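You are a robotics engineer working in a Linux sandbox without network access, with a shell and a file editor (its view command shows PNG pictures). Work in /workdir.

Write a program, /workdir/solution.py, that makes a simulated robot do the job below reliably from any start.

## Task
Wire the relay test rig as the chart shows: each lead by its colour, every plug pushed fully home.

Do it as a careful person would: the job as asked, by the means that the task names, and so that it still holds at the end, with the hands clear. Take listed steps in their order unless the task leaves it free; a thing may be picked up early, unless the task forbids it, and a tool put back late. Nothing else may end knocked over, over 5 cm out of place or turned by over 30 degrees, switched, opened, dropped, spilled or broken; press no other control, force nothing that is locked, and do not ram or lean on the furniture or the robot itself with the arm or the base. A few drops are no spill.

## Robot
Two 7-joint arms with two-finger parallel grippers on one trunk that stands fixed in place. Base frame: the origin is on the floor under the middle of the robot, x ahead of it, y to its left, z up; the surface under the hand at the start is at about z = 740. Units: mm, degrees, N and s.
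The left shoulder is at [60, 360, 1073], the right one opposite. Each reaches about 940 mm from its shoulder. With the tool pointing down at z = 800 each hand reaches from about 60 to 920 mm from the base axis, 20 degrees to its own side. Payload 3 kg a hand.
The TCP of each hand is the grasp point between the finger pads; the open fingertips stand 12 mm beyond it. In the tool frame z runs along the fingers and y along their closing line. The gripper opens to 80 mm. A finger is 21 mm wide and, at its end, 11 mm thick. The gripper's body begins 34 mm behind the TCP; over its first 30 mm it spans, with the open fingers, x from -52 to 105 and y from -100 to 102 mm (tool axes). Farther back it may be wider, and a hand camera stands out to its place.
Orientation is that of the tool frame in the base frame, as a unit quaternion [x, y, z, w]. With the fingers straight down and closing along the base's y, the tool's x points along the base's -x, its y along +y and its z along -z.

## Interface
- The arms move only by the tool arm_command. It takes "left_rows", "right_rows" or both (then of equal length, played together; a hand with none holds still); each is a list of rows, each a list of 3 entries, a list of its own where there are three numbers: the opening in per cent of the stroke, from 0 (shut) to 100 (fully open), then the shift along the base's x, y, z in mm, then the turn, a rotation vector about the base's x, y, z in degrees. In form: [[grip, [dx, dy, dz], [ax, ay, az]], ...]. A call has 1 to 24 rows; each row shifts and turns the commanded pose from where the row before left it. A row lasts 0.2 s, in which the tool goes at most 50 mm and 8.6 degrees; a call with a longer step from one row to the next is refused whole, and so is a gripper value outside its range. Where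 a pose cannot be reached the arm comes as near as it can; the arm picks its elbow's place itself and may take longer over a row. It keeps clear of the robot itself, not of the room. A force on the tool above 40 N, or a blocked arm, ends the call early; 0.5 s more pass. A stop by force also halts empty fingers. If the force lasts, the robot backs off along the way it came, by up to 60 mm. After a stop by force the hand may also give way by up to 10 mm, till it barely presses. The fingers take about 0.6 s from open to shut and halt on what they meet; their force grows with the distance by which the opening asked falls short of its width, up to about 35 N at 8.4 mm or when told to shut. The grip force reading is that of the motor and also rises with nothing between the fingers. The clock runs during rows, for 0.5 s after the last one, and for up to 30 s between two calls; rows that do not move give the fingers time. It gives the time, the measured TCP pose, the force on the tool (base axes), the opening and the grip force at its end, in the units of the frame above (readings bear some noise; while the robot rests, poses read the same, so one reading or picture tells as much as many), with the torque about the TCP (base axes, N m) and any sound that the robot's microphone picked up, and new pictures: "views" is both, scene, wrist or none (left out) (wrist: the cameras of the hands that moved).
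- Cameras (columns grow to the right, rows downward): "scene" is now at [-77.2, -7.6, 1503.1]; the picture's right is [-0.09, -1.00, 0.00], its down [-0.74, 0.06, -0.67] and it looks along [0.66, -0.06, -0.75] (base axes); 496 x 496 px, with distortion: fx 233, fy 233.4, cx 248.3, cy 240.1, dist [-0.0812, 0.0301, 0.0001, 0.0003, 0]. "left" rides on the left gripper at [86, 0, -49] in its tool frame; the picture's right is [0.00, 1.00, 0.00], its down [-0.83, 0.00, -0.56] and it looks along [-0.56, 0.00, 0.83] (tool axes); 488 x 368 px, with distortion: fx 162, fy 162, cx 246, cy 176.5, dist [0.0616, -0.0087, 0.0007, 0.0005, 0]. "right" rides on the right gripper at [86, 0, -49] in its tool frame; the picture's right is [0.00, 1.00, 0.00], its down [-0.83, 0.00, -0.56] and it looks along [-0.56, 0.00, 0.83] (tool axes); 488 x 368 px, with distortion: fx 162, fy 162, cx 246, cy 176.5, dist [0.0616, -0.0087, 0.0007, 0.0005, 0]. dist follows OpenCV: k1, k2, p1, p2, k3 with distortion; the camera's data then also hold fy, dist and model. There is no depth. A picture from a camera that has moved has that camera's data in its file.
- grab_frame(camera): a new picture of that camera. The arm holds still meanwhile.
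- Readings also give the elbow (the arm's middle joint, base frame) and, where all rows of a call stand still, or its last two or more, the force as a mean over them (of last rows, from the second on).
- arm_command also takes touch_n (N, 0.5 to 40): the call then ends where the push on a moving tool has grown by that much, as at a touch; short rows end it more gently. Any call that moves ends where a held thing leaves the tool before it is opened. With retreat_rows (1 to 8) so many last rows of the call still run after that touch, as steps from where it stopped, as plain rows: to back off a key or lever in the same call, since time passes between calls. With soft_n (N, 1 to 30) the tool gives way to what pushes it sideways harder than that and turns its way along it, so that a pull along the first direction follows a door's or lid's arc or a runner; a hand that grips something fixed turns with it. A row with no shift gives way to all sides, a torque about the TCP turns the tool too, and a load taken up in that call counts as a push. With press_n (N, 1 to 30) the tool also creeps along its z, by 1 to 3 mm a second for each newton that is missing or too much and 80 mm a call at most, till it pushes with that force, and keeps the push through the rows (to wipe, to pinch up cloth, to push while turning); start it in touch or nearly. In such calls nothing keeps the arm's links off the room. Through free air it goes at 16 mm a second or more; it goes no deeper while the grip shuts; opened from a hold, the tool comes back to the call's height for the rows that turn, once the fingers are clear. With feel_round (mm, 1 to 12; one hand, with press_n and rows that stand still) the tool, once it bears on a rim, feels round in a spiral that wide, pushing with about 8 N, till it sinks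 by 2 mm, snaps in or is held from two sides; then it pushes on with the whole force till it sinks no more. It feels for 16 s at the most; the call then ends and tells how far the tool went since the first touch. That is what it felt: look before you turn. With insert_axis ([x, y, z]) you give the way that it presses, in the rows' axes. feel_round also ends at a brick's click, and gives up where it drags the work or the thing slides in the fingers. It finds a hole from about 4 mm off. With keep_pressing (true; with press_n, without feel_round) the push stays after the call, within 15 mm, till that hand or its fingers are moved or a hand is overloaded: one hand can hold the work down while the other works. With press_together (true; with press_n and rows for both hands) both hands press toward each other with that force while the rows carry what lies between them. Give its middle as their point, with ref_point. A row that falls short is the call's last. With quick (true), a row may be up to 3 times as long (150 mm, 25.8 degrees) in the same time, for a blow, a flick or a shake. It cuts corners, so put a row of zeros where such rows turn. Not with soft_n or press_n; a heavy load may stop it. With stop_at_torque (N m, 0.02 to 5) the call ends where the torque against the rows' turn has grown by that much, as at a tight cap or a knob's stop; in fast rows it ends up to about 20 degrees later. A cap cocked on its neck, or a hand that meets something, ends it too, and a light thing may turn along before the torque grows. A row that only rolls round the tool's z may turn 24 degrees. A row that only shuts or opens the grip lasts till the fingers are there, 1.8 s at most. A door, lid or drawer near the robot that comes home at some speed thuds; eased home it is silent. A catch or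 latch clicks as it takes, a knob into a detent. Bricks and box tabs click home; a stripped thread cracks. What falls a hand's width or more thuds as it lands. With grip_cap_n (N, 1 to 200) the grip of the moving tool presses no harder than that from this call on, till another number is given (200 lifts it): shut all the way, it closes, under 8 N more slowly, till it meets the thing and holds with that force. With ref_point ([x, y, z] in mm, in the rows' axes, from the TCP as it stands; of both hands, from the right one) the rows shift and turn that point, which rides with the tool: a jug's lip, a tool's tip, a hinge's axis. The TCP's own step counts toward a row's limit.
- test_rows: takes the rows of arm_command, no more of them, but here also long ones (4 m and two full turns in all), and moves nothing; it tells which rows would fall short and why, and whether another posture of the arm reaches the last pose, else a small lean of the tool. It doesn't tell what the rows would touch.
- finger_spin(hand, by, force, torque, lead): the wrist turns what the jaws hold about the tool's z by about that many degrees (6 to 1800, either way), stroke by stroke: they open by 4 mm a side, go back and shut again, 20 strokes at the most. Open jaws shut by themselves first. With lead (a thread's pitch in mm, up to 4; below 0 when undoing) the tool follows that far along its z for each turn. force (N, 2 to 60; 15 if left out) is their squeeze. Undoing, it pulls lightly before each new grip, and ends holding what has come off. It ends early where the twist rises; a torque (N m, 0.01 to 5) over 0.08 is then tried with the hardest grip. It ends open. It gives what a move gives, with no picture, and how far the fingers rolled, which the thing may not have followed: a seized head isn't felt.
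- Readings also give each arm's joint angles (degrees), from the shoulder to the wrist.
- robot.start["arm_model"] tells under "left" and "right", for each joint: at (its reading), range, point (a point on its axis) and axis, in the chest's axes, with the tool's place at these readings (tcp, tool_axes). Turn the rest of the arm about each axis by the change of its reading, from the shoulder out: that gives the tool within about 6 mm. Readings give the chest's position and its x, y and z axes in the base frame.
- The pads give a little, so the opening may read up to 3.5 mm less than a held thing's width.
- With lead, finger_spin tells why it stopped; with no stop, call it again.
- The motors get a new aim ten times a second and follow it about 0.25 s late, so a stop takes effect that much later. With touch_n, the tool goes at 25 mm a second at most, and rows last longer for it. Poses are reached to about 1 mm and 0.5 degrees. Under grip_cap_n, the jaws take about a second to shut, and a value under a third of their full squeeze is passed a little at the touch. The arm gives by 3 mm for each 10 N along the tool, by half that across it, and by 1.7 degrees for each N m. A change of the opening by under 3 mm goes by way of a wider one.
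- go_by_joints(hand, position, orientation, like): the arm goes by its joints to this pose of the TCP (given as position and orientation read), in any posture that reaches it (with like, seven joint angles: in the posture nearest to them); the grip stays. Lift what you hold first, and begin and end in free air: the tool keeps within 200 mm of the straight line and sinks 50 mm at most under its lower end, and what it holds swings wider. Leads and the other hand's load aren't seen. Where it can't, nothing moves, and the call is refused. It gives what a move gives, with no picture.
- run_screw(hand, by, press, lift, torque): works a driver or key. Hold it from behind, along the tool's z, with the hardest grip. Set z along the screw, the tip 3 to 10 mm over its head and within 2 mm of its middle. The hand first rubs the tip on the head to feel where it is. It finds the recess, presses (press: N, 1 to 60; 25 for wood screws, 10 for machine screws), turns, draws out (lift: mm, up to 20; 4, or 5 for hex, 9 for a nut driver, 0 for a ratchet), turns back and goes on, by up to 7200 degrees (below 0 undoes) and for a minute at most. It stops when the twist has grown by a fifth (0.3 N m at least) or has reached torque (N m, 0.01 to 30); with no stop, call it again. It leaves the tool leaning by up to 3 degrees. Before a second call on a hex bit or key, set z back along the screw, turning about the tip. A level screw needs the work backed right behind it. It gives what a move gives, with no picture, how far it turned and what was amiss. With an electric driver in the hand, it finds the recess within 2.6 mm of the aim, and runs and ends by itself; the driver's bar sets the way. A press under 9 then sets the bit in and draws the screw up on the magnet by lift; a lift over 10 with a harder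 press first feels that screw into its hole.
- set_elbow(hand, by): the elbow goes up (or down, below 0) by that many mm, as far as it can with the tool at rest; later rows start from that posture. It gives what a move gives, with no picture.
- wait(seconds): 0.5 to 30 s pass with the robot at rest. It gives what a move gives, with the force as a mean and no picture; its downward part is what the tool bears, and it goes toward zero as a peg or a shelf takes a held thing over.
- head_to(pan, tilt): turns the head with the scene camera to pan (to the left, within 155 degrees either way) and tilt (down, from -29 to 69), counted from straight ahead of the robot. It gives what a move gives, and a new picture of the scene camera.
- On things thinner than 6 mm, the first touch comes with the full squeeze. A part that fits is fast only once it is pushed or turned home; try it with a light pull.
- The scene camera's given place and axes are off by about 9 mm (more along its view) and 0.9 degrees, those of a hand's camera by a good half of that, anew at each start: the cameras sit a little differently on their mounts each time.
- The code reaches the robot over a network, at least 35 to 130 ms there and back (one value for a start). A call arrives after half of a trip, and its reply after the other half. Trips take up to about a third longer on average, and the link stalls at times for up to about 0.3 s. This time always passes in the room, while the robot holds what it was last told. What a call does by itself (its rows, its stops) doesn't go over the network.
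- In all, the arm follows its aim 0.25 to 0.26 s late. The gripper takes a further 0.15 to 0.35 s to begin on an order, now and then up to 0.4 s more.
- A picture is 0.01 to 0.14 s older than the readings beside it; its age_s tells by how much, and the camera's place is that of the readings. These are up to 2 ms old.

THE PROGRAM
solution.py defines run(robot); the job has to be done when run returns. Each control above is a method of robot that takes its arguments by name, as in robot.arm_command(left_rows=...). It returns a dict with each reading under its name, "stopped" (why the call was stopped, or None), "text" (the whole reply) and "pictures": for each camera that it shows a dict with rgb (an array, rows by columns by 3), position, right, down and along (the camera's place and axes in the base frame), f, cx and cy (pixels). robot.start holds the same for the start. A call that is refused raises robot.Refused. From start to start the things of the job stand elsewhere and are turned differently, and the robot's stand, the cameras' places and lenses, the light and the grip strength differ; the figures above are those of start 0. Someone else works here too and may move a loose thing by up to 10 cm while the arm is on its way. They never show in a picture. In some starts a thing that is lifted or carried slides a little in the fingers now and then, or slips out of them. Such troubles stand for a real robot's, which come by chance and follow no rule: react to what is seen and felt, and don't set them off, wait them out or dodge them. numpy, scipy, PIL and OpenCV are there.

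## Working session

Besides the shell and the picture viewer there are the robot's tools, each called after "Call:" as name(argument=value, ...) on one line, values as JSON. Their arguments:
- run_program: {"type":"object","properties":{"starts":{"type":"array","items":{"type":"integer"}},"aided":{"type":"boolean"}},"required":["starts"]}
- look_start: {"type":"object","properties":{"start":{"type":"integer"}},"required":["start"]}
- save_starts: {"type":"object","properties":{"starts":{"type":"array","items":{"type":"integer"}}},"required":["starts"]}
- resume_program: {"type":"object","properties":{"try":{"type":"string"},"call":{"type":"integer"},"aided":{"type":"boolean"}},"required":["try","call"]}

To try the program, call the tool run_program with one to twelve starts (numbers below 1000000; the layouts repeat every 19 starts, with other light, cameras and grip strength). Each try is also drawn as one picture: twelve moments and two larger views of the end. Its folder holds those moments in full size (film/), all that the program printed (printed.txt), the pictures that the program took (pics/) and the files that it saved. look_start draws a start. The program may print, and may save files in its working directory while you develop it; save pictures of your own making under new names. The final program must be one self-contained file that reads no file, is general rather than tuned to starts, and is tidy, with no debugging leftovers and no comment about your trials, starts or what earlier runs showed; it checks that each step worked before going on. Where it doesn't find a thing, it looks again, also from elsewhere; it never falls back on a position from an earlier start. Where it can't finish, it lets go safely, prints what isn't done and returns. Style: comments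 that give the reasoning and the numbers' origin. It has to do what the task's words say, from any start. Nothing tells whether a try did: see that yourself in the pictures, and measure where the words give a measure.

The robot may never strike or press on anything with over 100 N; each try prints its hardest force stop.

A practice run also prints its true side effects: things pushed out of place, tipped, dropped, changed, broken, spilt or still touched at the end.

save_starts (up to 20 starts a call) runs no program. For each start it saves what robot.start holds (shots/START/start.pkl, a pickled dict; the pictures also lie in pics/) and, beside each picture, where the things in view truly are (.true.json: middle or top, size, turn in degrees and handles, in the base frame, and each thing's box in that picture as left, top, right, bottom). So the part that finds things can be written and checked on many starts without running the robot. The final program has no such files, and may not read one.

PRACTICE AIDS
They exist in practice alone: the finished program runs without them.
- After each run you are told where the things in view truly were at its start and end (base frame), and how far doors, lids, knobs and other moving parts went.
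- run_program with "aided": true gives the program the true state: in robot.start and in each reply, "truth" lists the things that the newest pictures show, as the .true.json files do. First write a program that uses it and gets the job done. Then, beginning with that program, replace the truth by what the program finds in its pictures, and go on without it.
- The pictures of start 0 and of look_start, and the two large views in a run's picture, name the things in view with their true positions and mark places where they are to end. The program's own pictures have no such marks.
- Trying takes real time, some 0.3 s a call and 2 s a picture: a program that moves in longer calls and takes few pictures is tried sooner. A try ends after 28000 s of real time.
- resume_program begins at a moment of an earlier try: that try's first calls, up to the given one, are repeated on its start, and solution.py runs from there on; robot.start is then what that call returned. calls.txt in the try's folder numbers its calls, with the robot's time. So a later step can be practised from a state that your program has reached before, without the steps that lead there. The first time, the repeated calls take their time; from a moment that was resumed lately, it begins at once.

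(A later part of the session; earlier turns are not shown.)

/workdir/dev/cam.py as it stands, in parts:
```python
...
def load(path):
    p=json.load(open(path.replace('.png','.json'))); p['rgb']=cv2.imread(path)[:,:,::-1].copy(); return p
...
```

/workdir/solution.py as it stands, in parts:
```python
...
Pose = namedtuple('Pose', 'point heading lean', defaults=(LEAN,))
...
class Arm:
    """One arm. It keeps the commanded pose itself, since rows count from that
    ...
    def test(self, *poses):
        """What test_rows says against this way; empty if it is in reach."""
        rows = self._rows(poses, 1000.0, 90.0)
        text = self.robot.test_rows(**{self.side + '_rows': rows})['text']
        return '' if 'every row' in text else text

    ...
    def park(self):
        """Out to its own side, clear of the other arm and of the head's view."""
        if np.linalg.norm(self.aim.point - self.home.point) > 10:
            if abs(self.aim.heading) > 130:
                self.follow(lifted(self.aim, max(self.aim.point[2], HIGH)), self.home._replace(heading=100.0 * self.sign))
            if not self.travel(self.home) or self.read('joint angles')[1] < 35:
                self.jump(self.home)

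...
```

```bash
cd /workdir && cat dev/rec.py dev/e9.py dev/off.py dev/t4.py dev/lay.py dev/mont.py; ls runs/013_start6 runs/013_start6/pics | head -100
```

```text
import pickle,time
class Rec:
    def __init__(s,r): s.r=r; s.log=[]; s.start=r.start; s.Refused=r.Refused
    def __getattr__(s,n):
        f=getattr(s.r,n)
        def g(**k):
            try: rep=f(**k)
            except s.Refused as e:
                say('  refused',n,np.round(k.get('position',0)),str(e)[:100]); raise
            if n!='test_rows':
                rep['call']=(n,k); s.log.append(rep)
                if rep['stopped'] or 'out of reach' in rep['text']: say('  !',n,rep['stopped'],[l[:160] for l in rep['text'].split('\n') if 'reach' in l])
            elif 'every row' not in rep['text']: say('  ?',rep['text'][:170])
            return rep
        return g
LOGF=open('q.txt','w')
def say(*a): print(*a,file=LOGF,flush=True)
np.set_printoptions(precision=1,suppress=True,linewidth=200)
def survey(robot,arms):
    F=rough_jig(View(robot.start,'scene',np.zeros(6)))
    for a in arms: a.park()
    V=[]
    for a in arms:
        s=a.sign
        for dx,dy,z,h in ((-160,130,900,80),(-160,-10,900,60),(-130,20,890,-20)):
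            if a.travel(Pose(np.array([F[0]+dx,F[1]+s*dy,z]),s*h)): V.append(a.look())
        a.park()
    boxes=[]
    for name,dy in (('jig',0),('supply',240),('meter',-240)):
        near=F if name=='jig' else boxes[0].pose[:2]+[0,dy]
        pose,ev=find_row(V,name,near,np.array([80.,70]),np.arange(-35,36,2.5),slack=2); boxes.append(Instrument(name,pose))
    for it in range(2):
        S=[s for v in V for b in boxes for s in sight_sockets(v,b)]
        r=adjust(S,boxes,{a.side:a.mount for a in arms})
    for v in V: v.mask_fingers()
    return V,boxes
def fine(a,pose):
    for _ in range(3):
        e=pose.point-a.read('position')
        if np.abs(e).max()<0.6: break
        a.move(a.aim._replace(point=a.aim.point+e),rest=1)
    return e
def run(robot):
    robot=Rec(robot); arms=[Arm(robot,s) for s in ('left','right')]
    V,boxes=survey(robot,arms); obs=obstacles(boxes,{}); j=boxes[0].pose
    for a,v,deltas in ((arms[0],V[0],(68,60,45,60,30)),(arms[1],V[3],(68,68,52,60,40))):
        e=v.pose()[0]; sc=Scan(v,boxes,np.array([j[0]-340,e[1]-330]),np.array([j[0]+60,e[1]+330]))
        P=sorted([p for c in COLOURS for p in sc.plugs(c)[:1]],key=lambda p:-p.middle[0])
        for p,d in zip(P,deltas):
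            hd=p.heading-a.sign*d; dr=np.radians(d)
            g=2*(max(7+5*np.sin(dr),3.5+11*np.sin(dr))+3.5)/np.cos(dr) if d<50 else max(50,2*(5.5+5*np.sin(dr))/np.cos(dr))
            a.opening=g
            pose=Pose(at_height(p.middle,757.2),hd)
            if not a.travel(Pose(at_height(p.middle-along(hd)*20,HIGH-50),hd)): continue
            v=a.look(); s2=Scan(v,boxes,p.middle[:2]-120,p.middle[:2]+120); Q=[q for q in s2.plugs(p.colour) if np.linalg.norm(q.middle-p.middle)<40]
            if not Q: say('lost',p.colour); continue
            q=Q[0]; pose=Pose(at_height(q.at(-3.0 if d>50 else -6.),757.2),q.heading-a.sign*d); c=clearance(obs,pose,g)
            say(a.side,p.colour,q.middle,'hd %.0f delta %d g %.0f clear %.1f'%(q.heading,d,g,c))
            if c<2: continue
            a.move(lifted(pose,790),lifted(pose,768),rest=2); say('  err',fine(a,lifted(pose,768)))
            a.move(a.aim._replace(point=a.aim.point-[0,0,10.8]),mm=6,rest=2); a.look()
            say('  down',a.read('position')-pose.point,a.read('force'))
            a.opening=0; a.move(rest=2); a.look(); say('  shut',a.read('grip_width'),a.read('finger_force'),a.read('force'),a.read('position')-pose.point,a.reply['time'])
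            a.move(lifted(a.aim,790),rest=1); a.look(); say('  up',a.read('grip_width'),[(t['centre']) for t in a.reply['truth'] if t['name']==p.colour+' banana plug'],a.read('position'))
            a.move(lifted(a.aim,758),mm=15,rest=1); a.opening=g; a.move(rest=2); a.look(); a.move(lifted(a.aim,820))
        a.park()
    pickle.dump(robot.log,open('log.pkl','wb'))
import sys,pickle,glob,time
import numpy as np, cv2
def loadsrc(*names):
    g={}
    src=''.join(open(f).read()+'\n' for f in sorted(glob.glob('/workdir/src/*.py')) if not names or f.split('/')[-1][0] in names)
    open('/workdir/tmp/_all.py','w').write(src)
    exec(compile(src,'/workdir/tmp/_all.py','exec'),g); return g
def views(g,run):
    log=pickle.load(open(f'/workdir/runs/{run}/log.pkl','rb')); M={c:np.zeros(6) for c in('left','right','scene')}
    return [g['View'](r,c,M[c]) for r in log for c in r.get('pictures',{})],M,log
def save(name,ims,cols,sc=1):
    ims=[np.clip(i,0,255).astype(np.uint8) for i in ims]; ims=[np.dstack([i]*3) if i.ndim==2 else i for i in ims]
    h=max(i.shape[0] for i in ims);w=max(i.shape[1] for i in ims)
    ims=[np.pad(i,((0,h-i.shape[0]+2),(0,w-i.shape[1]+2),(0,0))) for i in ims]; ims+=[ims[0]*0]*(-len(ims)%cols)
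    M=np.vstack([np.hstack(ims[i:i+cols]) for i in range(0,len(ims),cols)])
    if sc!=1: M=cv2.resize(M,None,fx=sc,fy=sc,interpolation=cv2.INTER_CUBIC if sc>1 else cv2.INTER_AREA)
    cv2.imwrite('/workdir/tmp/'+name,M[:,:,::-1])
from off import *
import lay
g=loadsrc('a','b','c','d'); globals().update(g)
np.set_printoptions(precision=2,suppress=True,linewidth=200)
def calib(run):
    V,M,log=views(g,run); st=pickle.load(open('../shots/%d/start.pkl'%(int(run.split('start')[1])%19),'rb'))
    import os
    cf='../tmp/cal_%s.pkl'%run
    A=[v for v in V if v.camera!='scene']; V=[v for v in A if v.tcp[2]<1000]; del M['scene']
    if os.path.exists(cf):
        P,m=pickle.load(open(cf,'rb')); boxes=[Instrument(n,p) for n,p in P]
        for k in m: M[k][:]=m[k]
    else:
        F=rough_jig(View(st,'scene',np.zeros(6))); boxes=[]
        for name,dy in (('jig',0),('supply',240),('meter',-240)):
            near=F if name=='jig' else boxes[0].pose[:2]+[0,dy]
            pose,ev=find_row(V,name,near,np.array([80.,70]),np.arange(-35,36,2.5),slack=2); boxes.append(Instrument(name,pose))
        for it in range(2):
            S=[s for v in V for b in boxes for s in sight_sockets(v,b)]
            r=adjust(S,boxes,M)
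        print(run,len(S),'rms %.2f'%np.sqrt((r**2).mean()),[b.pose.round(0) for b in boxes],M['left'].round(1),M['right'].round(1))
        print('  ',[(t['centre'][:2],t['yaw']) for t in lay.things(int(run.split('start')[1])%19) if 'size' in t and t['size'][0]>100], [(b.pose[:2]+along(b.heading)[:2]*b.depth/2).round(1) for b in boxes[1:]], read_chart([v for v in A if v.tcp[2]>1000][0],boxes[0])=={'green': [('supply', 0), ('jig', 0)], 'black': [('supply', 1), ('jig', 2)], 'red': [('supply', 2), ('jig', 1)], 'yellow': [('jig', 4), ('meter', 2)], 'blue': [('jig', 5), ('meter', 1)]})
        pickle.dump(([(b.name,b.pose) for b in boxes],M),open(cf,'wb'))
    for v in V: v.mask_fingers()
    return V,boxes
C={'green':(0,200,0),'black':(255,255,255),'red':(255,0,0),'yellow':(255,220,0),'blue':(60,90,255)}
def paint(sc,plugs=()):
    im=sum(sc.shares[c][...,None]*np.array(C[c]) for c in COLOURS)+(~sc.seen)[...,None]*50.
    im=np.ascontiguousarray(np.clip(im,0,255).astype(np.uint8))
    for p in plugs:
        q=(placed(np.array([[-17,-9],[-17,9],[17,9],[35,0],[17,-9.]]),p.middle,p.heading)-sc.low)[:,::-1]
        cv2.polylines(im,[(q*8).round().astype(np.int32)],True,(255,0,255),1,cv2.LINE_AA,3)
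    return im[::-1,::-1]
if __name__=='__main__':
  ims=[]
  for run in sys.argv[1:]:
    V,boxes=calib(run); T=[t for t in lay.things(int(run.split('start')[1])%19) if 'plug' in t['name']]; hit=[0]*len(T); errs=[]
    for v in V:
        t0=time.time(); e=v.pose()[0]; j=boxes[0].pose
        sc=Scan(v,boxes,np.array([j[0]-340,e[1]-330]),np.array([j[0]+60,e[1]+330])); P=[p for c in COLOURS for p in sc.plugs(c)]
        for p in P:
            d=[np.linalg.norm(p.at(9)[:2]-t['centre'][:2]) if t['name'].startswith(p.colour) else 999 for t in T]; k=int(np.argmin(d))
            if d[k]<4: hit[k]+=1; errs.append((p.at(9)[:2]-T[k]['centre'][:2])@np.array([along(p.heading)[:2],along(p.heading+90)[:2]]).T)
            else: print('   bad',len(ims),p.colour,p.middle.round(),round(p.heading),round(p.fit,2),round(d[k],1))
        ims.append(paint(sc,P))
    print(run,hit,np.mean(errs,0),np.std(errs,0),'%.1fs'%(time.time()-t0))
  save('a.png',ims[:12],3)
import json,sys,numpy as np,cv2,glob
COL={'red':(0,0,255),'blue':(255,0,0),'green':(0,160,0),'yellow':(0,200,230),'black':(0,0,0)}
def things(s):
    T={}
    for f in glob.glob(f'/workdir/shots/{s}/pics/*.true.json'):
        for t in json.load(open(f))['things']: T[(t['name'],tuple(t['centre']))]=t
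    return list(T.values())
def draw(s,sc=0.45):
    T=things(s); jig=[t for t in T if 'jig' in t['name']]
    im=np.full((int(620*sc),int(1100*sc),3),255,np.uint8)
    bx=[t for t in T if t['name'] in('bench supply',) or 'meter' in t['name'] or 'jig' in t['name']]
    x0=np.mean([t['centre'][0] for t in bx])+150
    P=lambda p:(int((550-p[1])*sc),int((x0-p[0])*sc))
    for t in bx:
        a=np.radians(t['yaw']);u=np.array([np.cos(a),np.sin(a)]);v=np.array([-u[1],u[0]]);c=np.array(t['centre'][:2])
        w,d=t['size'][0]/2,t['size'][1]/2
        cv2.polylines(im,[np.array([P(c+i*w*u+j*d*v) for i,j in((1,1),(1,-1),(-1,-1),(-1,1))])],True,(90,90,90),1)
    for t in T:
        c=t['name'].split()[0]
        if 'plug' in t['name']:
            L=[l for l in T if l['name']==c+' test lead']
            p=np.array(t['centre'][:2])
            if L:
                C=np.array(L[0]['corners'])[:,:2]; e=C[np.linalg.norm(C-p,axis=1).argmin()]; a=(p-e)/np.linalg.norm(p-e)
                cv2.line(im,P(p-26*a),P(p+8*a),COL[c],5);cv2.line(im,P(p),P(p+26*a),(120,120,120),1)
        if 'lead' in t['name']:
            C=np.array(t['corners'])[:,:2]; C=C[np.argsort(C[:,1])]
            cv2.polylines(im,[np.array([P(C[0]),P(t['centre']),P(C[-1])])],False,COL[c],1)
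    cv2.putText(im,f'{s} x0={x0-150:.0f}',(5,14),0,0.45,(0,0,0),1); cv2.rectangle(im,(0,0),im.shape[1::-1],(0,0,0))
    return im
if __name__=='__main__':
    ims=[draw(s) for s in range(19)]; ims.append(ims[0]*0)
    cv2.imwrite('/workdir/tmp/a.png',np.vstack([np.hstack(ims[i:i+4]) for i in range(0,20,4)]))
import sys
from PIL import Image, ImageDraw
# usage: mont.py out scale cols files...
out,scale,cols=sys.argv[1],float(sys.argv[2]),int(sys.argv[3]); fs=sys.argv[4:]
ims=[]
for f in fs:
    a=Image.open(f).convert('RGB')
    pass
    a=a.resize((int(a.width*scale),int(a.height*scale)),Image.LANCZOS)
    ImageDraw.Draw(a).text((3,3),f.split('/')[-1],fill='red'); ims.append(a)
w=max(a.width for a in ims); h=max(a.height for a in ims)
M=Image.new('RGB',(w*cols,h*((len(ims)+cols-1)//cols)))
for i,a in enumerate(ims): M.paste(a,((i%cols)*w,(i//cols)*h))
M.save(out)
runs/013_start6:
calls.txt
film
film.png
log.pkl
pics
printed.txt
q.txt
solution.py

runs/013_start6/pics:
000_left.json
000_left.png
000_right.json
000_right.png
000_scene.json
000_scene.png
015_left.json
015_left.png
019_left.json
019_left.png
023_left.json
023_left.png
033_right.json
033_right.png
036_right.json
036_right.png
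040_right.json
040_right.png
050_left.json
050_left.png
055_left.json
055_left.png
058_left.json
058_left.png
060_left.json
060_left.png
064_left.json
064_left.png
068_left.json
068_left.png
073_left.json
073_left.png
076_left.json
076_left.png
078_left.json
078_left.png
082_left.json
082_left.png
086_left.json
086_left.png
091_left.json
091_left.png
093_left.json
093_left.png
096_left.json
096_left.png
099_left.json
099_left.png
104_left.json
104_left.png
109_left.json
109_left.png
111_left.json
111_left.png
114_left.json
114_left.png
117_left.json
117_left.png
129_right.json
129_right.png
132_right.json
132_right.png
138_right.json
138_right.png
140_right.json
140_right.png
142_right.json
142_right.png
146_right.json
146_right.png
150_right.json
150_right.png
154_right.json
154_right.png
159_right.json
159_right.png
161_right.json
161_right.png
164_right.json
164_right.png
167_right.json
167_right.png
```

```bash
cd /workdir && cat runs/013_start6/q.txt; cd runs/013_start6/pics; python3 /workdir/dev/mont.py /workdir/tmp/a.png 0.8 5 050_left.png 055_left.png 058_left.png 060_left.png 064_left.png 068_left.png 073_left.png 076_left.png 078_left.png 082_left.png 086_left.png 091_left.png 093_left.png 096_left.png 099_left.png 104_left.png 109_left.png 111_left.png 114_left.png 117_left.png; cd /workdir/dev; python3 lay.py; cp ../tmp/a.png ../tmp/lay.png; cd /workdir/runs/013_start6/pics;  python3 /workdir/dev/mont.py /workdir/tmp/a.png 0.8 5 050_left.png 055_left.png 058_left.png 060_left.png 064_left.png 068_left.png 073_left.png 076_left.png 078_left.png 082_left.png 086_left.png 091_left.png 093_left.png 096_left.png 099_left.png 104_left.png 109_left.png 111_left.png 114_left.png 117_left.png
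```

```text
left black [565.5 326.4 746. ] hd 90 delta 68 g 54 clear 26.1
  err [ 0.3 -0.1 -0.5]
  down [0.2 0.4 0.7] [-0.3 -0.2 -0.1]
  shut 34.6 25.9 [ 0.3  0.9 -0.4] [0.2 0.4 0.7] 66.8
  up 34.6 [[566.0, 332.0, 778.0], [577.0, -140.0, 746.0]] [565.  322.5 790. ]
left yellow [524.6 249.2 746. ] hd 91 delta 60 g 50 clear 30.0
  err [-0.5 -0.3 -0.1]
  down [1.  0.2 0.4] [-0.1 -0.1 -0.7]
  shut 13.1 26.3 [-0.2 -0.7  7.7] [ 0.5 -0.2  2.6] 84.0
  up 13.1 [[535.0, 252.0, 776.0], [530.0, -188.0, 746.0]] [525.8 246.1 789.7]
left green [471.1 203.9 746. ] hd 90 delta 45 g 42 clear 30.0
  err [-0.2  0.4 -0.5]
  down [ 0.1 -1.6  1.3] [-1.2 -0.5  5.8]
  shut 13.3 26.3 [-0.8 -0.1 10.2] [ 0.5 -2.5  2.5] 100.8
  up 11.3 [[486.0, 214.0, 775.0], [481.0, -241.0, 746.0]] [469.8 196.4 790.9]
left blue [430.8 233.  746. ] hd 92 delta 60 g 50 clear 30.0
  err [-0.4  0.1  0.1]
  down [ 0.5 -0.2  0.9] [-0.3 -0.1  0.7]
  ! arm_command stopped in row 1 (left hand): the held thing left the tool; the commanded pose is now the measured one []
  shut 0.6 25.6 [-2.3 -1.9 13.5] [ 0.4 -0.9  4. ] 118.9
  up 0.4 [[447.0, 254.0, 759.0], [453.0, -197.0, 746.0]] [432.4 230.1 785.9]
  ! arm_command stopped in row 4 (left hand): the force on the tool passed its limit at 40 N (the readings are from after the stop); the commanded pose is now the measured one []
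lost yellow
right green [ 480.5 -232.7  746. ] hd -85 delta 68 g 54 clear 30.0
  err [0.5 0.4 0. ]
  down [-0.7  0.1 -0.5] [0.5 0.7 0.5]
  shut 34.1 26.3 [ 0.3 -0.4 -0.2] [-0.8  0.1 -0.4] 147.3
  up 34.1 [[488.0, 223.0, 746.0], [483.0, -238.0, 778.0]] [ 480.4 -228.7  788.7]
lost blue
right red [ 443.1 -384.6  746. ] hd -85 delta 60 g 50 clear 30.0
  err [-0.6  0.1  0.1]
  down [ 0.7 -0.3 -0.4] [-0.3  0.5 -0.3]
  shut 33.7 25.8 [ 0.  -0.9  0. ] [ 0.6 -0.3 -0.5] 169.1
  up 33.7 [[403.0, 79.0, 746.0], [445.0, -391.0, 779.0]] [ 442.4 -382.2  789.3]
```

View /workdir/tmp/a.png

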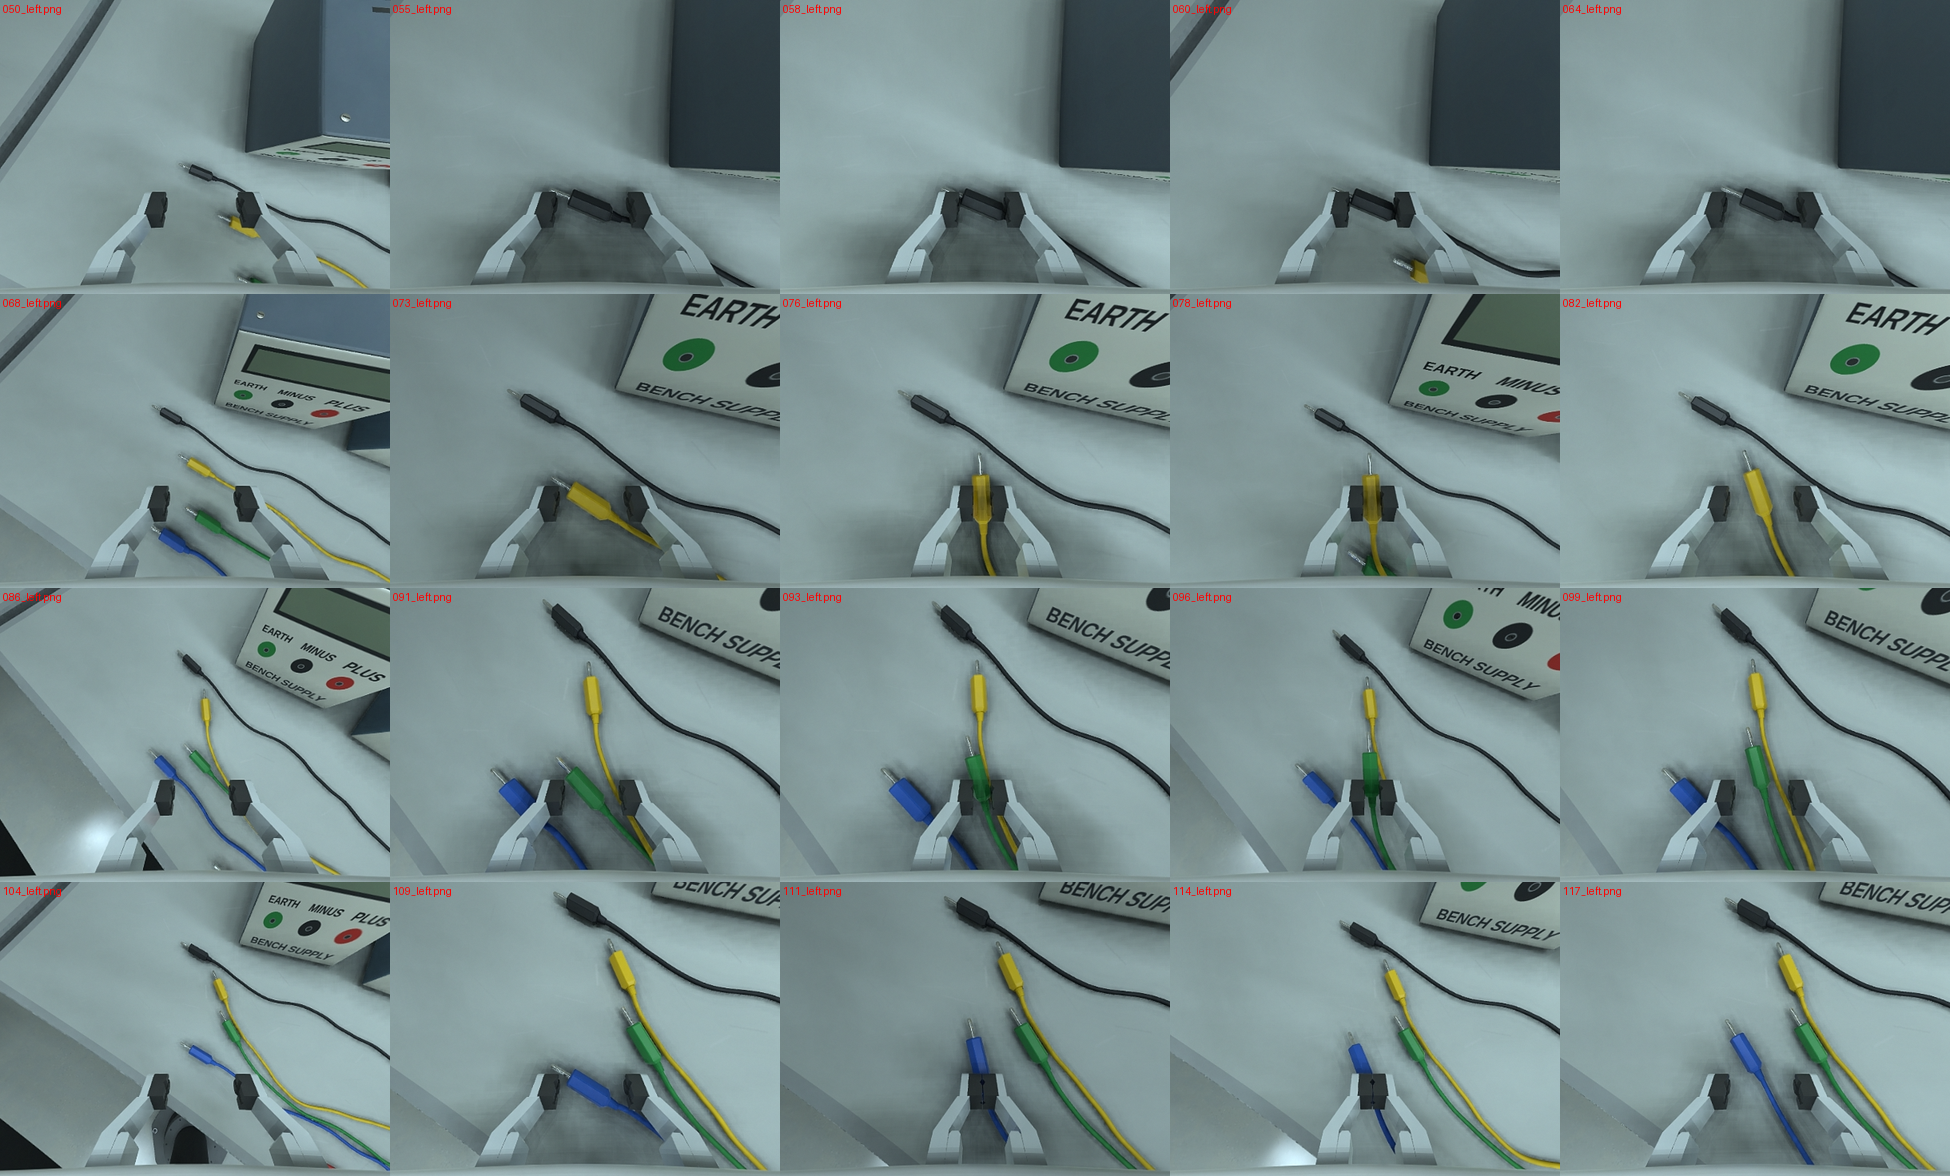

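View /workdir/tmp/lay.png

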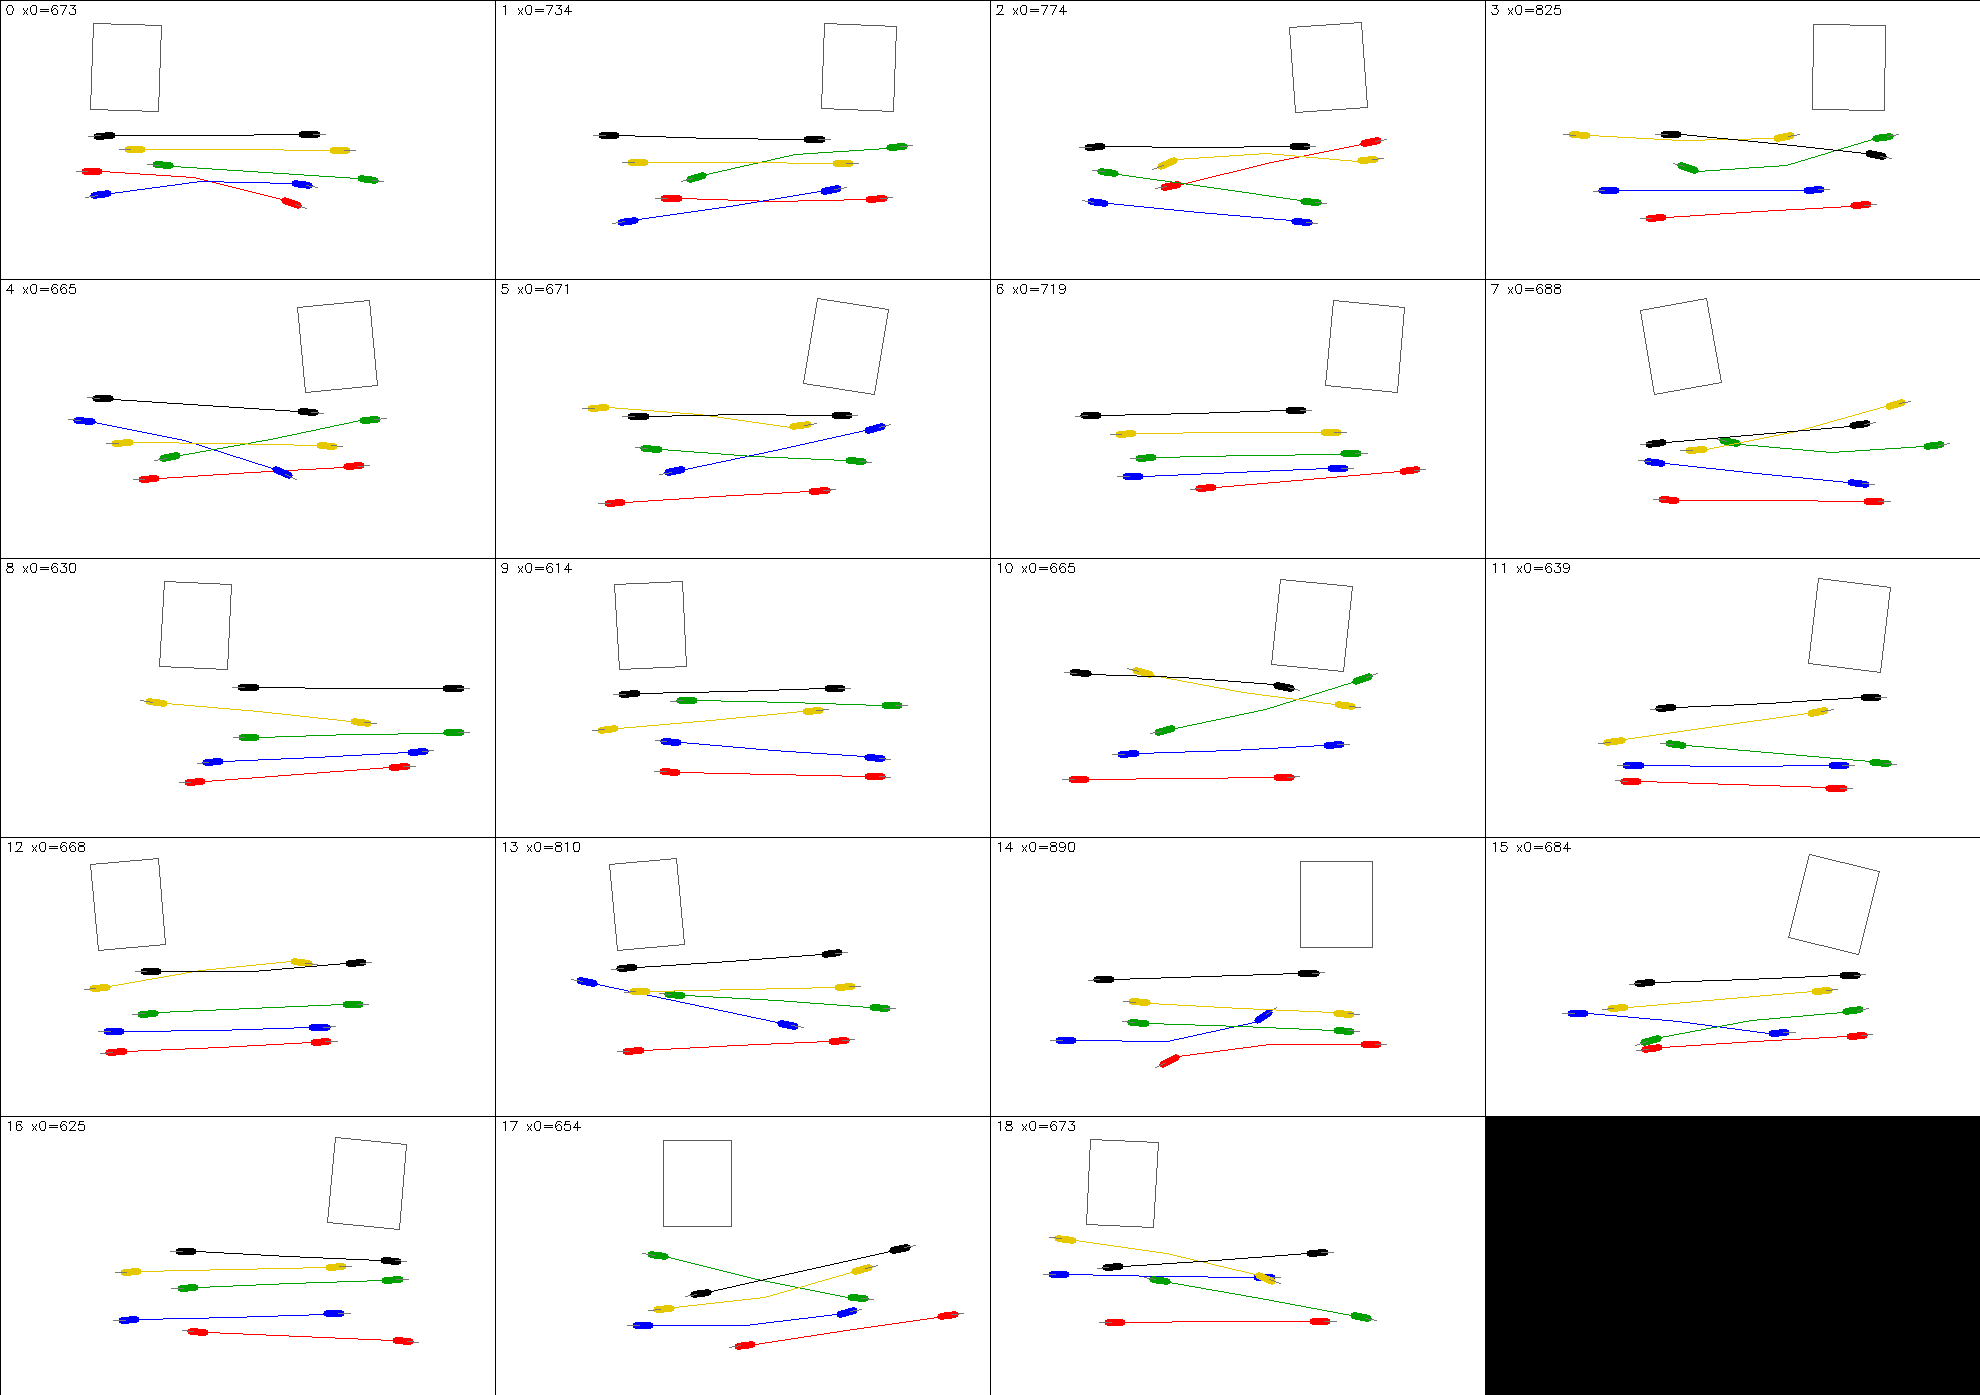

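```bash
cd /workdir && cat dev/kin.py dev/k3.py; python3 -c "
import pickle
s=pickle.load(open('shots/0/start.pkl','rb'))
import pprint; pprint.pprint(s['arm_model']['left'],width=200); print([k for k in s])
"; cat dev/e7.py; grep -h -A0 'test_rows' runs/010_start16/calls.txt | head -3; cat runs/010_start16/q.txt 2>/dev/null | head -50
```

```text
import numpy as np, pickle
from scipy.spatial.transform import Rotation as Rot
from explib import tool_R, hv
def skew(a): return np.array([[0,-a[2],a[1]],[a[2],0,-a[0]],[-a[1],a[0],0]])
class Kin:
    def __init__(s, m, chest=(0,0,1073.)):
        s.q0=np.radians(m['at']); s.lim=np.radians(m['range']); s.pt=np.array(m['point'])+chest
        s.ax=np.array(m['axis']); s.ax/=np.linalg.norm(s.ax,axis=1)[:,None]
        s.tcp=np.array(m['tcp'])+chest; s.R=np.array(m['tool_axes']).T
        s.K=np.array([skew(a) for a in s.ax]); s.K2=s.K@s.K
    def fk(s,q):
        # q: (N,7)
        N=len(q); R=np.tile(np.eye(3),(N,1,1)); t=np.zeros((N,3)); P=np.zeros((N,7,3)); A=np.zeros((N,7,3))
        d=q-s.q0
        for i in range(7):
            P[:,i]=R@s.pt[i]+t; A[:,i]=R@s.ax[i]
            Ri=np.eye(3)+np.sin(d[:,i])[:,None,None]*s.K[i]+(1-np.cos(d[:,i]))[:,None,None]*s.K2[i]
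            R=R@Ri; t=P[:,i]-R@s.pt[i]
        return R@s.tcp+t, R@s.R, P, A
    def jac(s,q):
        p,R,P,A=s.fk(q)
        J=np.concatenate([np.cross(A,p[:,None]-P)/300,A],2).transpose(0,2,1)
        return p,R,J,P
    def ik(s,q,p,R,it=40,margin=np.radians(3)):
        q=q.copy()
        for _ in range(it):
            p1,R1,J,P=s.jac(q)
            e=np.c_[(p-p1)/300,Rot.from_matrix(R@R1.transpose(0,2,1)).as_rotvec()]
            dq=(J.transpose(0,2,1)@np.linalg.solve(J@J.transpose(0,2,1)+1e-3*np.eye(6),e[...,None]))[...,0]
            dq*=np.minimum(1,0.4/(np.abs(dq).max(1)+1e-9))[:,None]
            q=np.clip(q+dq,s.lim[:,0]+margin,s.lim[:,1]-margin)
        return q,np.linalg.norm(e,axis=1)<3e-3,np.linalg.svd(J,compute_uv=False)[:,-1],P
if __name__=='__main__':
    st=pickle.load(open('../shots/0/start.pkl','rb'))
    k={h:Kin(st['arm_model'][h]) for h in ('left','right')}
    log=pickle.load(open('../runs/005_start0/log.pkl','rb'))
    for r in log[::4]:
        for h in k:
            p,R,J,P=k[h].jac(np.radians([r[h+'_joint angles']])); print(h,(p[0]-r[h+'_position']).round(1),(P[0,3]-r[h+'_elbow']).round(1),np.linalg.svd(J[0])[1][-1].round(3),end=' ')
        print()
    rng=np.random.default_rng(0)
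    def best(h,p,R):
        K=k[h]; q=rng.uniform(K.lim[:,0],K.lim[:,1],(200,7)); q[:,0]*=.6;q[:,2]*=.6;q[:,1]*=.6; q[:,3]=2
        q,ok,sv,P=K.ik(q,np.array(p,float),R)
        mg=np.degrees(np.minimum(q-K.lim[:,0],K.lim[:,1]-q).min(1))
        ok&=(P[:,3,2]>1150)
        if not ok.any(): return '--'
        sc=np.where(ok,np.minimum(mg/30,1)+np.minimum(sv/0.3,1)+(P[:,3,2]-1150)/500,-1); i=sc.argmax()
        return '%s m%.0f sv%.2f el%s'%(np.degrees(q[i]).round().astype(int).tolist(),mg[i],sv[i],P[i,3].round().astype(int).tolist())
    for x in (490,620,770):
        for y in (330,130,0,-130):
            print(x,y,'back',best('left',[x,y,800],tool_R(0,33)),'  fwd',best('left',[x,y,800],tool_R(180,-42)))
    for hd in (90,-90,180):
      for x in (300,500,700):
        for y in (330,100,-130,-300):
            print(hd,x,y,'back',best('left',[x,y,756],tool_R(hd,33)),'  fwd',best('left',[x,y,756],tool_R(hd+180,-42)))
from kin import *
st=pickle.load(open('../shots/0/start.pkl','rb'))
K=Kin(st['arm_model']['left']); rng=np.random.default_rng(0)
S=np.array([60,360,1073.])
def swivel(P):
    w=P[:,4]-S; w/=np.linalg.norm(w,axis=1)[:,None]; e=P[:,3]-S; e-=w*(e*w).sum(1)[:,None]
    up=np.array([0,0,1.])-w*w[:,2:3]; up/=np.linalg.norm(up,axis=1)[:,None]; out=np.cross(up,w)
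    return np.degrees(np.arctan2((e*out).sum(1),(e*up).sum(1)))
def like(p,hd,b,lean=44):
    q=rng.uniform(K.lim[:,0],K.lim[:,1],(1500,7)); q[:,3]=2.3; q[:,4]=rng.uniform(-2.8,0.5,1500); q[:,5]=rng.uniform(0.3,2,1500); q[:,6]=rng.uniform(-2,0.5,1500)
    q,ok,sv,P=K.ik(q,np.array(p,float),tool_R(hd+180,-lean),margin=0)
    sw=swivel(P); d=np.degrees(q); ok&=(d[:,5]>5)&(d[:,4]<30)&(d[:,1]>0)
    i=np.where(ok,abs(sw-b),999).argmin(); print(p,hd,sw[i].round(),d[i].round().astype(int).tolist(),P[i,3].round(),P[i,4].round())
if __name__=='__main__':
  for b in (30,45,60):
    like([560,560,1080],40,b); like([560,500,1050],60,b); like([500,450,1050],90,b); like([450,300,756],90,b); like([500,200,802],0,b)
  log=pickle.load(open('../runs/008_start0/log.pkl','rb'))
  q=np.radians([r['left_joint angles'] for r in log if 'left_joint angles' in r]); print(swivel(K.fk(q)[2]).round())
{'at': [2.71, -5.56, 3.21, 124.8, 0.36, 60.75, 5.76],
 'axis': [[0.0, 0.0, -1.0], [0.0473, 0.9989, 0.0], [0.0967, -0.0046, -0.9953], [0.1029, 0.9947, 0.0054], [-0.8681, 0.0872, 0.4886], [0.0999, 0.995, 0.0], [0.0, 0.0, 1.0]],
 'point': [[60.0, 360.0, 0.0], [60.0, 360.0, 0.0], [29.4, 361.4, 314.5], [111.1, 353.0, 322.5], [484.5, 314.9, 206.8], [484.5, 314.9, 206.8], [572.1, 306.2, 99.8]],
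 'range': [[-164.0, 164.0], [-99.0, 99.0], [-164.0, 164.0], [6.0, 174.0], [-164.0, 164.0], [-33.0, 179.0], [-209.0, 119.0]],
 'slides': [False, False, False, False, False, False, False],
 'tcp': [572.1, 306.2, -0.2],
 'tool_axes': [[-1.0, -0.0004, 0.0], [-0.0004, 1.0, 0.0], [0.0, 0.0, -1.0]]}
['stopped', 'text', 'time', 'left_position', 'left_orientation', 'left_force', 'left_torque', 'left_grip_width', 'left_finger_force', 'left_joint angles', 'left_elbow', 'right_position', 'right_orientation', 'right_force', 'right_torque', 'right_grip_width', 'right_finger_force', 'right_joint angles', 'right_elbow', 'chest position', 'chest axes', 'head pan, tilt', 'pictures', 'arm_model']
import cv2
def fwdR(h,l=44): return tool_R(h+180,-l)
def sproj(p,X):
    c=(X-np.array(p['position']))@np.array([p['right'],p['down'],p['along']]).T
    K=np.array([[p['f'],0,p['cx']],[0,p['fy'],p['cy']],[0,0,1.]])
    return cv2.projectPoints(c,np.zeros(3),np.zeros(3),K,np.array(p['dist'],float))[0].reshape(-1,2)
def ortho(p,O,U,V,w,h,res):
    u,v=np.meshgrid(np.arange(w)*res,np.arange(h)*res)
    X=np.array(O)+u[...,None]*np.array(U)+v[...,None]*np.array(V)
    uv=sproj(p,X.reshape(-1,3)).reshape(h,w,2).astype(np.float32)
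    return cv2.remap(p['rgb'],uv[...,0],uv[...,1],cv2.INTER_CUBIC)
def jig(p):
    im=ortho(p,[1150,600,840],[0,-1,0],[-1,0,0],300,200,4.0).astype(np.float32)
    n=im/np.median(im[70:170,50:250].reshape(-1,3),0)
    g=np.clip((n[...,1]-np.maximum(n[...,0],n[...,2]))/0.12,0,1)
    b=np.clip((n[...,2]-n[...,0])/0.15,0,1)*(n[...,2]>n[...,1])
    sc=cv2.blur(g,(25,19))*cv2.blur(b,(61,39)); j,i=np.unravel_index(sc.argmax(),sc.shape)
    return 1150-4*j-80,600-4*i
class Y(X):
    def __init__(s,robot):
        X.__init__(s,robot); s.cmd={h:X.pose(s,h) for h in ('left','right')}
    def pose(s,h): return s.cmd[h]
    def go(s,h,p,R,**kw):
        r=s.move(h,p,R,**kw); m=X.pose(s,h)
        bad = r['stopped'] or 'out of reach' in r['text']
        s.cmd[h]=m if bad else (np.array(p,float),R)
        print(h,np.round(p).tolist(),'err',(m[0]-p).round(1),Rot.from_matrix(m[1]@R.T).as_rotvec(degrees=True).round(1),'q',np.round(r[h+'_joint angles']).astype(int).tolist(),'t',r['time'],[l for l in r['text'].split('\n') if 'reach' in l or 'stop' in l])
        return r
    def gbj(s,h,p,R,like):
        r=s.take(s.r.go_by_joints(hand=h,position=list(map(float,p)),orientation=Rot.from_matrix(R).as_quat().tolist(),like=like)); s.cmd[h]=(np.array(p,float),R)
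        print('gbj',h,X.pose(s,h)[0]-p,np.round(r[h+'_joint angles']).astype(int).tolist(),r['time'])

def trows(x,h,poses):
    p0,R0=x.cmd[h]; rows=[]
    for p,R in poses:
        p=np.array(p,float); rows.append([30,(p-p0).tolist(),Rot.from_matrix(R@R0.T).as_rotvec(degrees=True).tolist()]); p0,R0=p,R
    return x.r.test_rows(**{h+'_rows':rows})
def run(robot):
    x=Y(robot); out=[]; Fx,Fy=jig(robot.start['pictures']['scene'])
    park={'left':([540,560,1080],fwdR(60)),'right':([540,-560,1080],fwdR(-60))}
    like=[-108,55,108,140,-97,80,-74]
    for h,s in (('left',1),('right',-1)):
        x.go(h,[520,s*480,1080],fwdR(s*100))
        try: x.gbj(h,*park[h],like)
        except robot.Refused as e: print('refused',e)
    f=open('reach.txt','w')
    for hd in (-15,15):
        print('insert heading',hd,file=f)
        for X_ in (800,560,500,460):
            line=''
            for Y_ in range(420,-121,-90):
                S=np.array([X_,Y_,802.]); a=hv(hd); P=np.array([X_-160,330,756.])
                t=trows(x,'left',[(P+[0,0,150],fwdR(90)),(P,fwdR(90)),(P+[0,0,70],fwdR(90)),(S-a*100+[0,0,30],fwdR(hd)),(S-a*22,fwdR(hd))])
                out.append((hd,X_,Y_,t['text'])); line+=' .' if 'every row' in t['text'] else ' X'
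            print(X_,line,file=f)
    for hd in (90,30,-30,-90):
        print('pick heading',hd,file=f)
        for X_ in (740,600,460,360,260):
            line=''
            for Y_ in range(450,-301,-150):
                S=np.array([X_,Y_,756.])
                t=trows(x,'left',[([520,Y_*0.5+150,950],fwdR((60+hd)/2)),(S+[0,0,100],fwdR(hd)),(S,fwdR(hd))])
                out.append((hd,X_,Y_,t['text'])); line+=' .' if 'every row' in t['text'] else ' X'
            print(X_,line,file=f)
    f.close(); pickle.dump(out,open('reach.pkl','wb'))
    for h,s in (('left',1),('right',-1)):
        x.go(h,[Fx-180,Fy+s*170,930],fwdR(s*5),still=2,views='wrist')
        x.go(h,[Fx-180,Fy+s*100,890],fwdR(s*80),still=2,views='wrist')
        x.go(h,[Fx-140,Fy+s*50,860],fwdR(-s*35),still=2,views='wrist')
        x.go(h,[Fx-150,Fy+s*210,840],fwdR(s*15),still=2,views='wrist')
        x.go(h,[Fx-140,Fy+s*200,950],fwdR(s*15),still=0)
        if s>0:
            x.go(h,[Fx-20,Fy+30,1080],fwdR(0,80),still=2,views='wrist')
        x.go(h,*park[h])
    x.save()
5 15.5 s test_rows
6 15.6 s test_rows
7 15.7 s test_rows
```

```bash
cd /workdir/dev && cat > e10.py <<'EOF'
def run(robot):
    arms=[Arm(robot,s) for s in ('left','right')]
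    for a in arms: a.park()
    a=arms[0]; out=[]
    for x in (260,340,420,500,580,660,740,800):
        for y in range(-320,521,105):
            for h in np.arange(-135,181,22.5):
                out.append((x,y,h,a.test(Pose(np.array([x,y,757.]),h))))
    pickle.dump(out,open('reach.pkl','wb'))
EOF
cat ../src/[a-f]_*.py rec.py e10.py > ../solution.py
```

```text
(no output)
```

Call:
run_program(starts=[0])

```text
start 0: the program ran to its end; ended at 90 s after 1088 calls; force stops 0; side effects: none; picture: runs/014_start0/film.png
truly, at the start (base frame, mm): red test lead middle [428.0, 120.0, 744.0]; red banana plug middle [442.0, 355.0, 746.0], turned -1.0 degrees; red banana plug middle [369.0, -106.0, 746.0], turned -29.0 degrees; blue test lead middle [420.0, 104.0, 743.0]; blue banana plug middle [389.0, 334.0, 746.0], turned 8.0 degrees; blue banana plug middle [411.0, -130.0, 746.0], turned 175.0 degrees; green test lead middle [440.0, -40.0, 742.0]; green banana plug middle [456.0, 196.0, 746.0], turned -159.0 degrees; green banana plug middle [423.0, -277.0, 746.0], turned 144.0 degrees; yellow test lead middle [490.0, 22.0, 742.0]; yellow banana plug middle [490.0, 259.0, 746.0], turned -153.0 degrees; yellow banana plug middle [489.0, -215.0, 746.0], turned 130.0 degrees; black test lead middle [522.0, 90.0, 742.0]; black banana plug middle [521.0, 327.0, 746.0], turned -20.0 degrees; black banana plug middle [524.0, -147.0, 746.0], turned 13.0 degrees; bench supply middle [673.0, 270.0, 802.0], turned -92.0 degrees
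truly, at the end (base frame, mm): red test lead middle [428.0, 120.0, 744.0]; red banana plug middle [442.0, 355.0, 746.0], turned -1.0 degrees; red banana plug middle [369.0, -106.0, 746.0], turned -29.0 degrees; blue test lead middle [420.0, 104.0, 743.0]; blue banana plug middle [389.0, 334.0, 746.0], turned 8.0 degrees; blue banana plug middle [411.0, -130.0, 746.0], turned 175.0 degrees; green test lead middle [440.0, -40.0, 742.0]; green banana plug middle [456.0, 196.0, 746.0], turned -159.0 degrees; green banana plug middle [423.0, -277.0, 746.0], turned 144.0 degrees; yellow test lead middle [490.0, 22.0, 742.0]; yellow banana plug middle [490.0, 259.0, 746.0], turned -153.0 degrees; yellow banana plug middle [489.0, -215.0, 746.0], turned 130.0 degrees; black test lead middle [522.0, 90.0, 742.0]; black banana plug middle [521.0, 327.0, 746.0], turned -20.0 degrees; black banana plug middle [524.0, -147.0, 746.0], turned 13.0 degrees; bench supply middle [673.0, 270.0, 802.0], turned -92.0 degrees
```

```bash
cd /workdir/dev && python3 - <<'EOF'
import pickle,numpy as np,collections
o=pickle.load(open('../runs/014_start0/reach.pkl','rb'))
import re
print(collections.Counter(re.sub(r'[-\d.]+','#',t)[:260] for *_,t in o).most_common(14))
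D={(x,y,h):('.' if not t else 'X' if 'no clear posture' in t else 'o') for x,y,h,t in o}
ys=sorted({k[1] for k in D},reverse=True); hs=sorted({k[2] for k in D},reverse=True)
print('headings',hs)
print('     '+' '.join('%-15d'%y for y in ys))
for x in sorted({k[0] for k in D},reverse=True):
    print(x,' ',' '.join(''.join(D[x,y,h] for h in hs) for y in ys))
EOF
```

```text
[('', 628), ('left hand would fall short: row # (row #: the arm is stretched; short by # mm and # degrees; no clear posture reaches the last pose from here)', 135), ('left hand would fall short: row # (row #: joint #, # at its end (# is at the shoulder); short by # mm and # degrees; another posture of the arm reaches the last pose)', 131), ('left hand would fall short: row # (row #: the arm is stretched; short by # mm and # degrees; no clear posture reaches the last pose from here; it does with the tool turned by [#, #, #] degrees about the base axes)', 44), ('left hand would fall short: row # (row #: joint #, # at its end (# is at the shoulder); short by # mm and # degrees; no clear posture reaches the last pose from here)', 27), ("left hand would fall short: row # (row #: the arm would meet the robot's body; short by # mm and # degrees; no clear posture reaches the last pose from here; it does with the tool turned by [#, #, #] degrees about the base axes)", 22), ('left hand would fall short: row #, # (row #: joint #, # at its end (# is at the shoulder); short by # mm and # degrees; another posture of the arm reaches the last pose)', 21), ("left hand would fall short: row # (row #: the arm would meet the robot's body; short by # mm and # degrees; another posture of the arm reaches the last pose)", 18), ('left hand would fall short: row # (row #: joint # at its end (# is at the shoulder); short by # mm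 and # degrees; no clear posture reaches the last pose from here)', 17), ('left hand would fall short: row # (row #: joint #, # at its end (# is at the shoulder); short by # mm and # degrees; no clear posture reaches the last pose from here; it does with the tool turned by [#, #, #] degrees about the base axes)', 10), ('left hand would fall short: row # (row #: joint # at its end (# is at the shoulder); short by # mm and # degrees; no clear posture reaches the last pose from here; it does with the tool turned by [#, #, #] degrees about the base axes)', 7), ('left hand would fall short: row # (row #: the arm would meet the other arm; short by # mm and # degrees; no clear posture reaches the last pose from here; it does with the tool turned by [#, #, #] degrees about the base axes)', 6), ('left hand would fall short: row #, # (row #: joint #, # at its end (# is at the shoulder); short by # mm and # degrees; no clear posture reaches the last pose from here; it does with the tool turned by [#, #, #] degrees about the base axes)', 5), ('left hand would fall short: row #, # (row #: joint #, # at its end (# is at the shoulder); short by # mm and # degrees; no clear posture reaches the last pose from here)', 4)]
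headings [np.float64(180.0), np.float64(157.5), np.float64(135.0), np.float64(112.5), np.float64(90.0), np.float64(67.5), np.float64(45.0), np.float64(22.5), np.float64(0.0), np.float64(-22.5), np.float64(-45.0), np.float64(-67.5), np.float64(-90.0), np.float64(-112.5), np.float64(-135.0)]
     520             415             310             205             100             -5              -110            -215            -320           
800   XXXX......ooXXX XXXX......oooXX XXXX.......ooXX XXXXX......ooXX XXXXX......ooXX XXXXXX.....ooXX XXXXXXXX...oXXX XXXXXXXXXXXXXXX XXXXXXXXXXXXXXX
740   XX........oooXX XX.........oooX XXX........oooo XXXX.......oooo XXXX........ooX XXXXXX......ooX XXXXXXX.....oXX XXXXXXXXX..XXXX XXXXXXXXXXXXXXX
660   ..........ooooo ...........oooo ...........oooo ............ooo XXX.........ooo XXXX........ooo XXXXXX......ooX XXXXXXX.....oXX XXXXXXXXXXXXXXX
580   ...........oooo ...........oooo ............ooo ............ooo ............ooo .............oo XXXXX........oo XXXXXX.......oo XXXXXXXX....oXX
500   ...........oooo ............ooo ............ooo .............oo .............oo .............oo ..X..........oo XXXXXX.......oo XXXXXXXX.....oX
420   .......X...oooo ........X...ooo ........Xo...oo .........X...oo ..............o ..............o ..............o .XXXX........oo XXXXXXX......oo
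340   .......X...oooo .......oo...ooo ........Xo...oo .........Xo...o ..........X...o ..........o...o ..............o ...X..........o XXXXXXX......oo
260   ....ooXXo..oooo ....XXXXXXX.ooo .....XXXXXXXX.o ......oooXXoo.. ........ooXooo. ............oo. ...........o... ......XX...oo.o .XXXXXXXXXXXo.o
```

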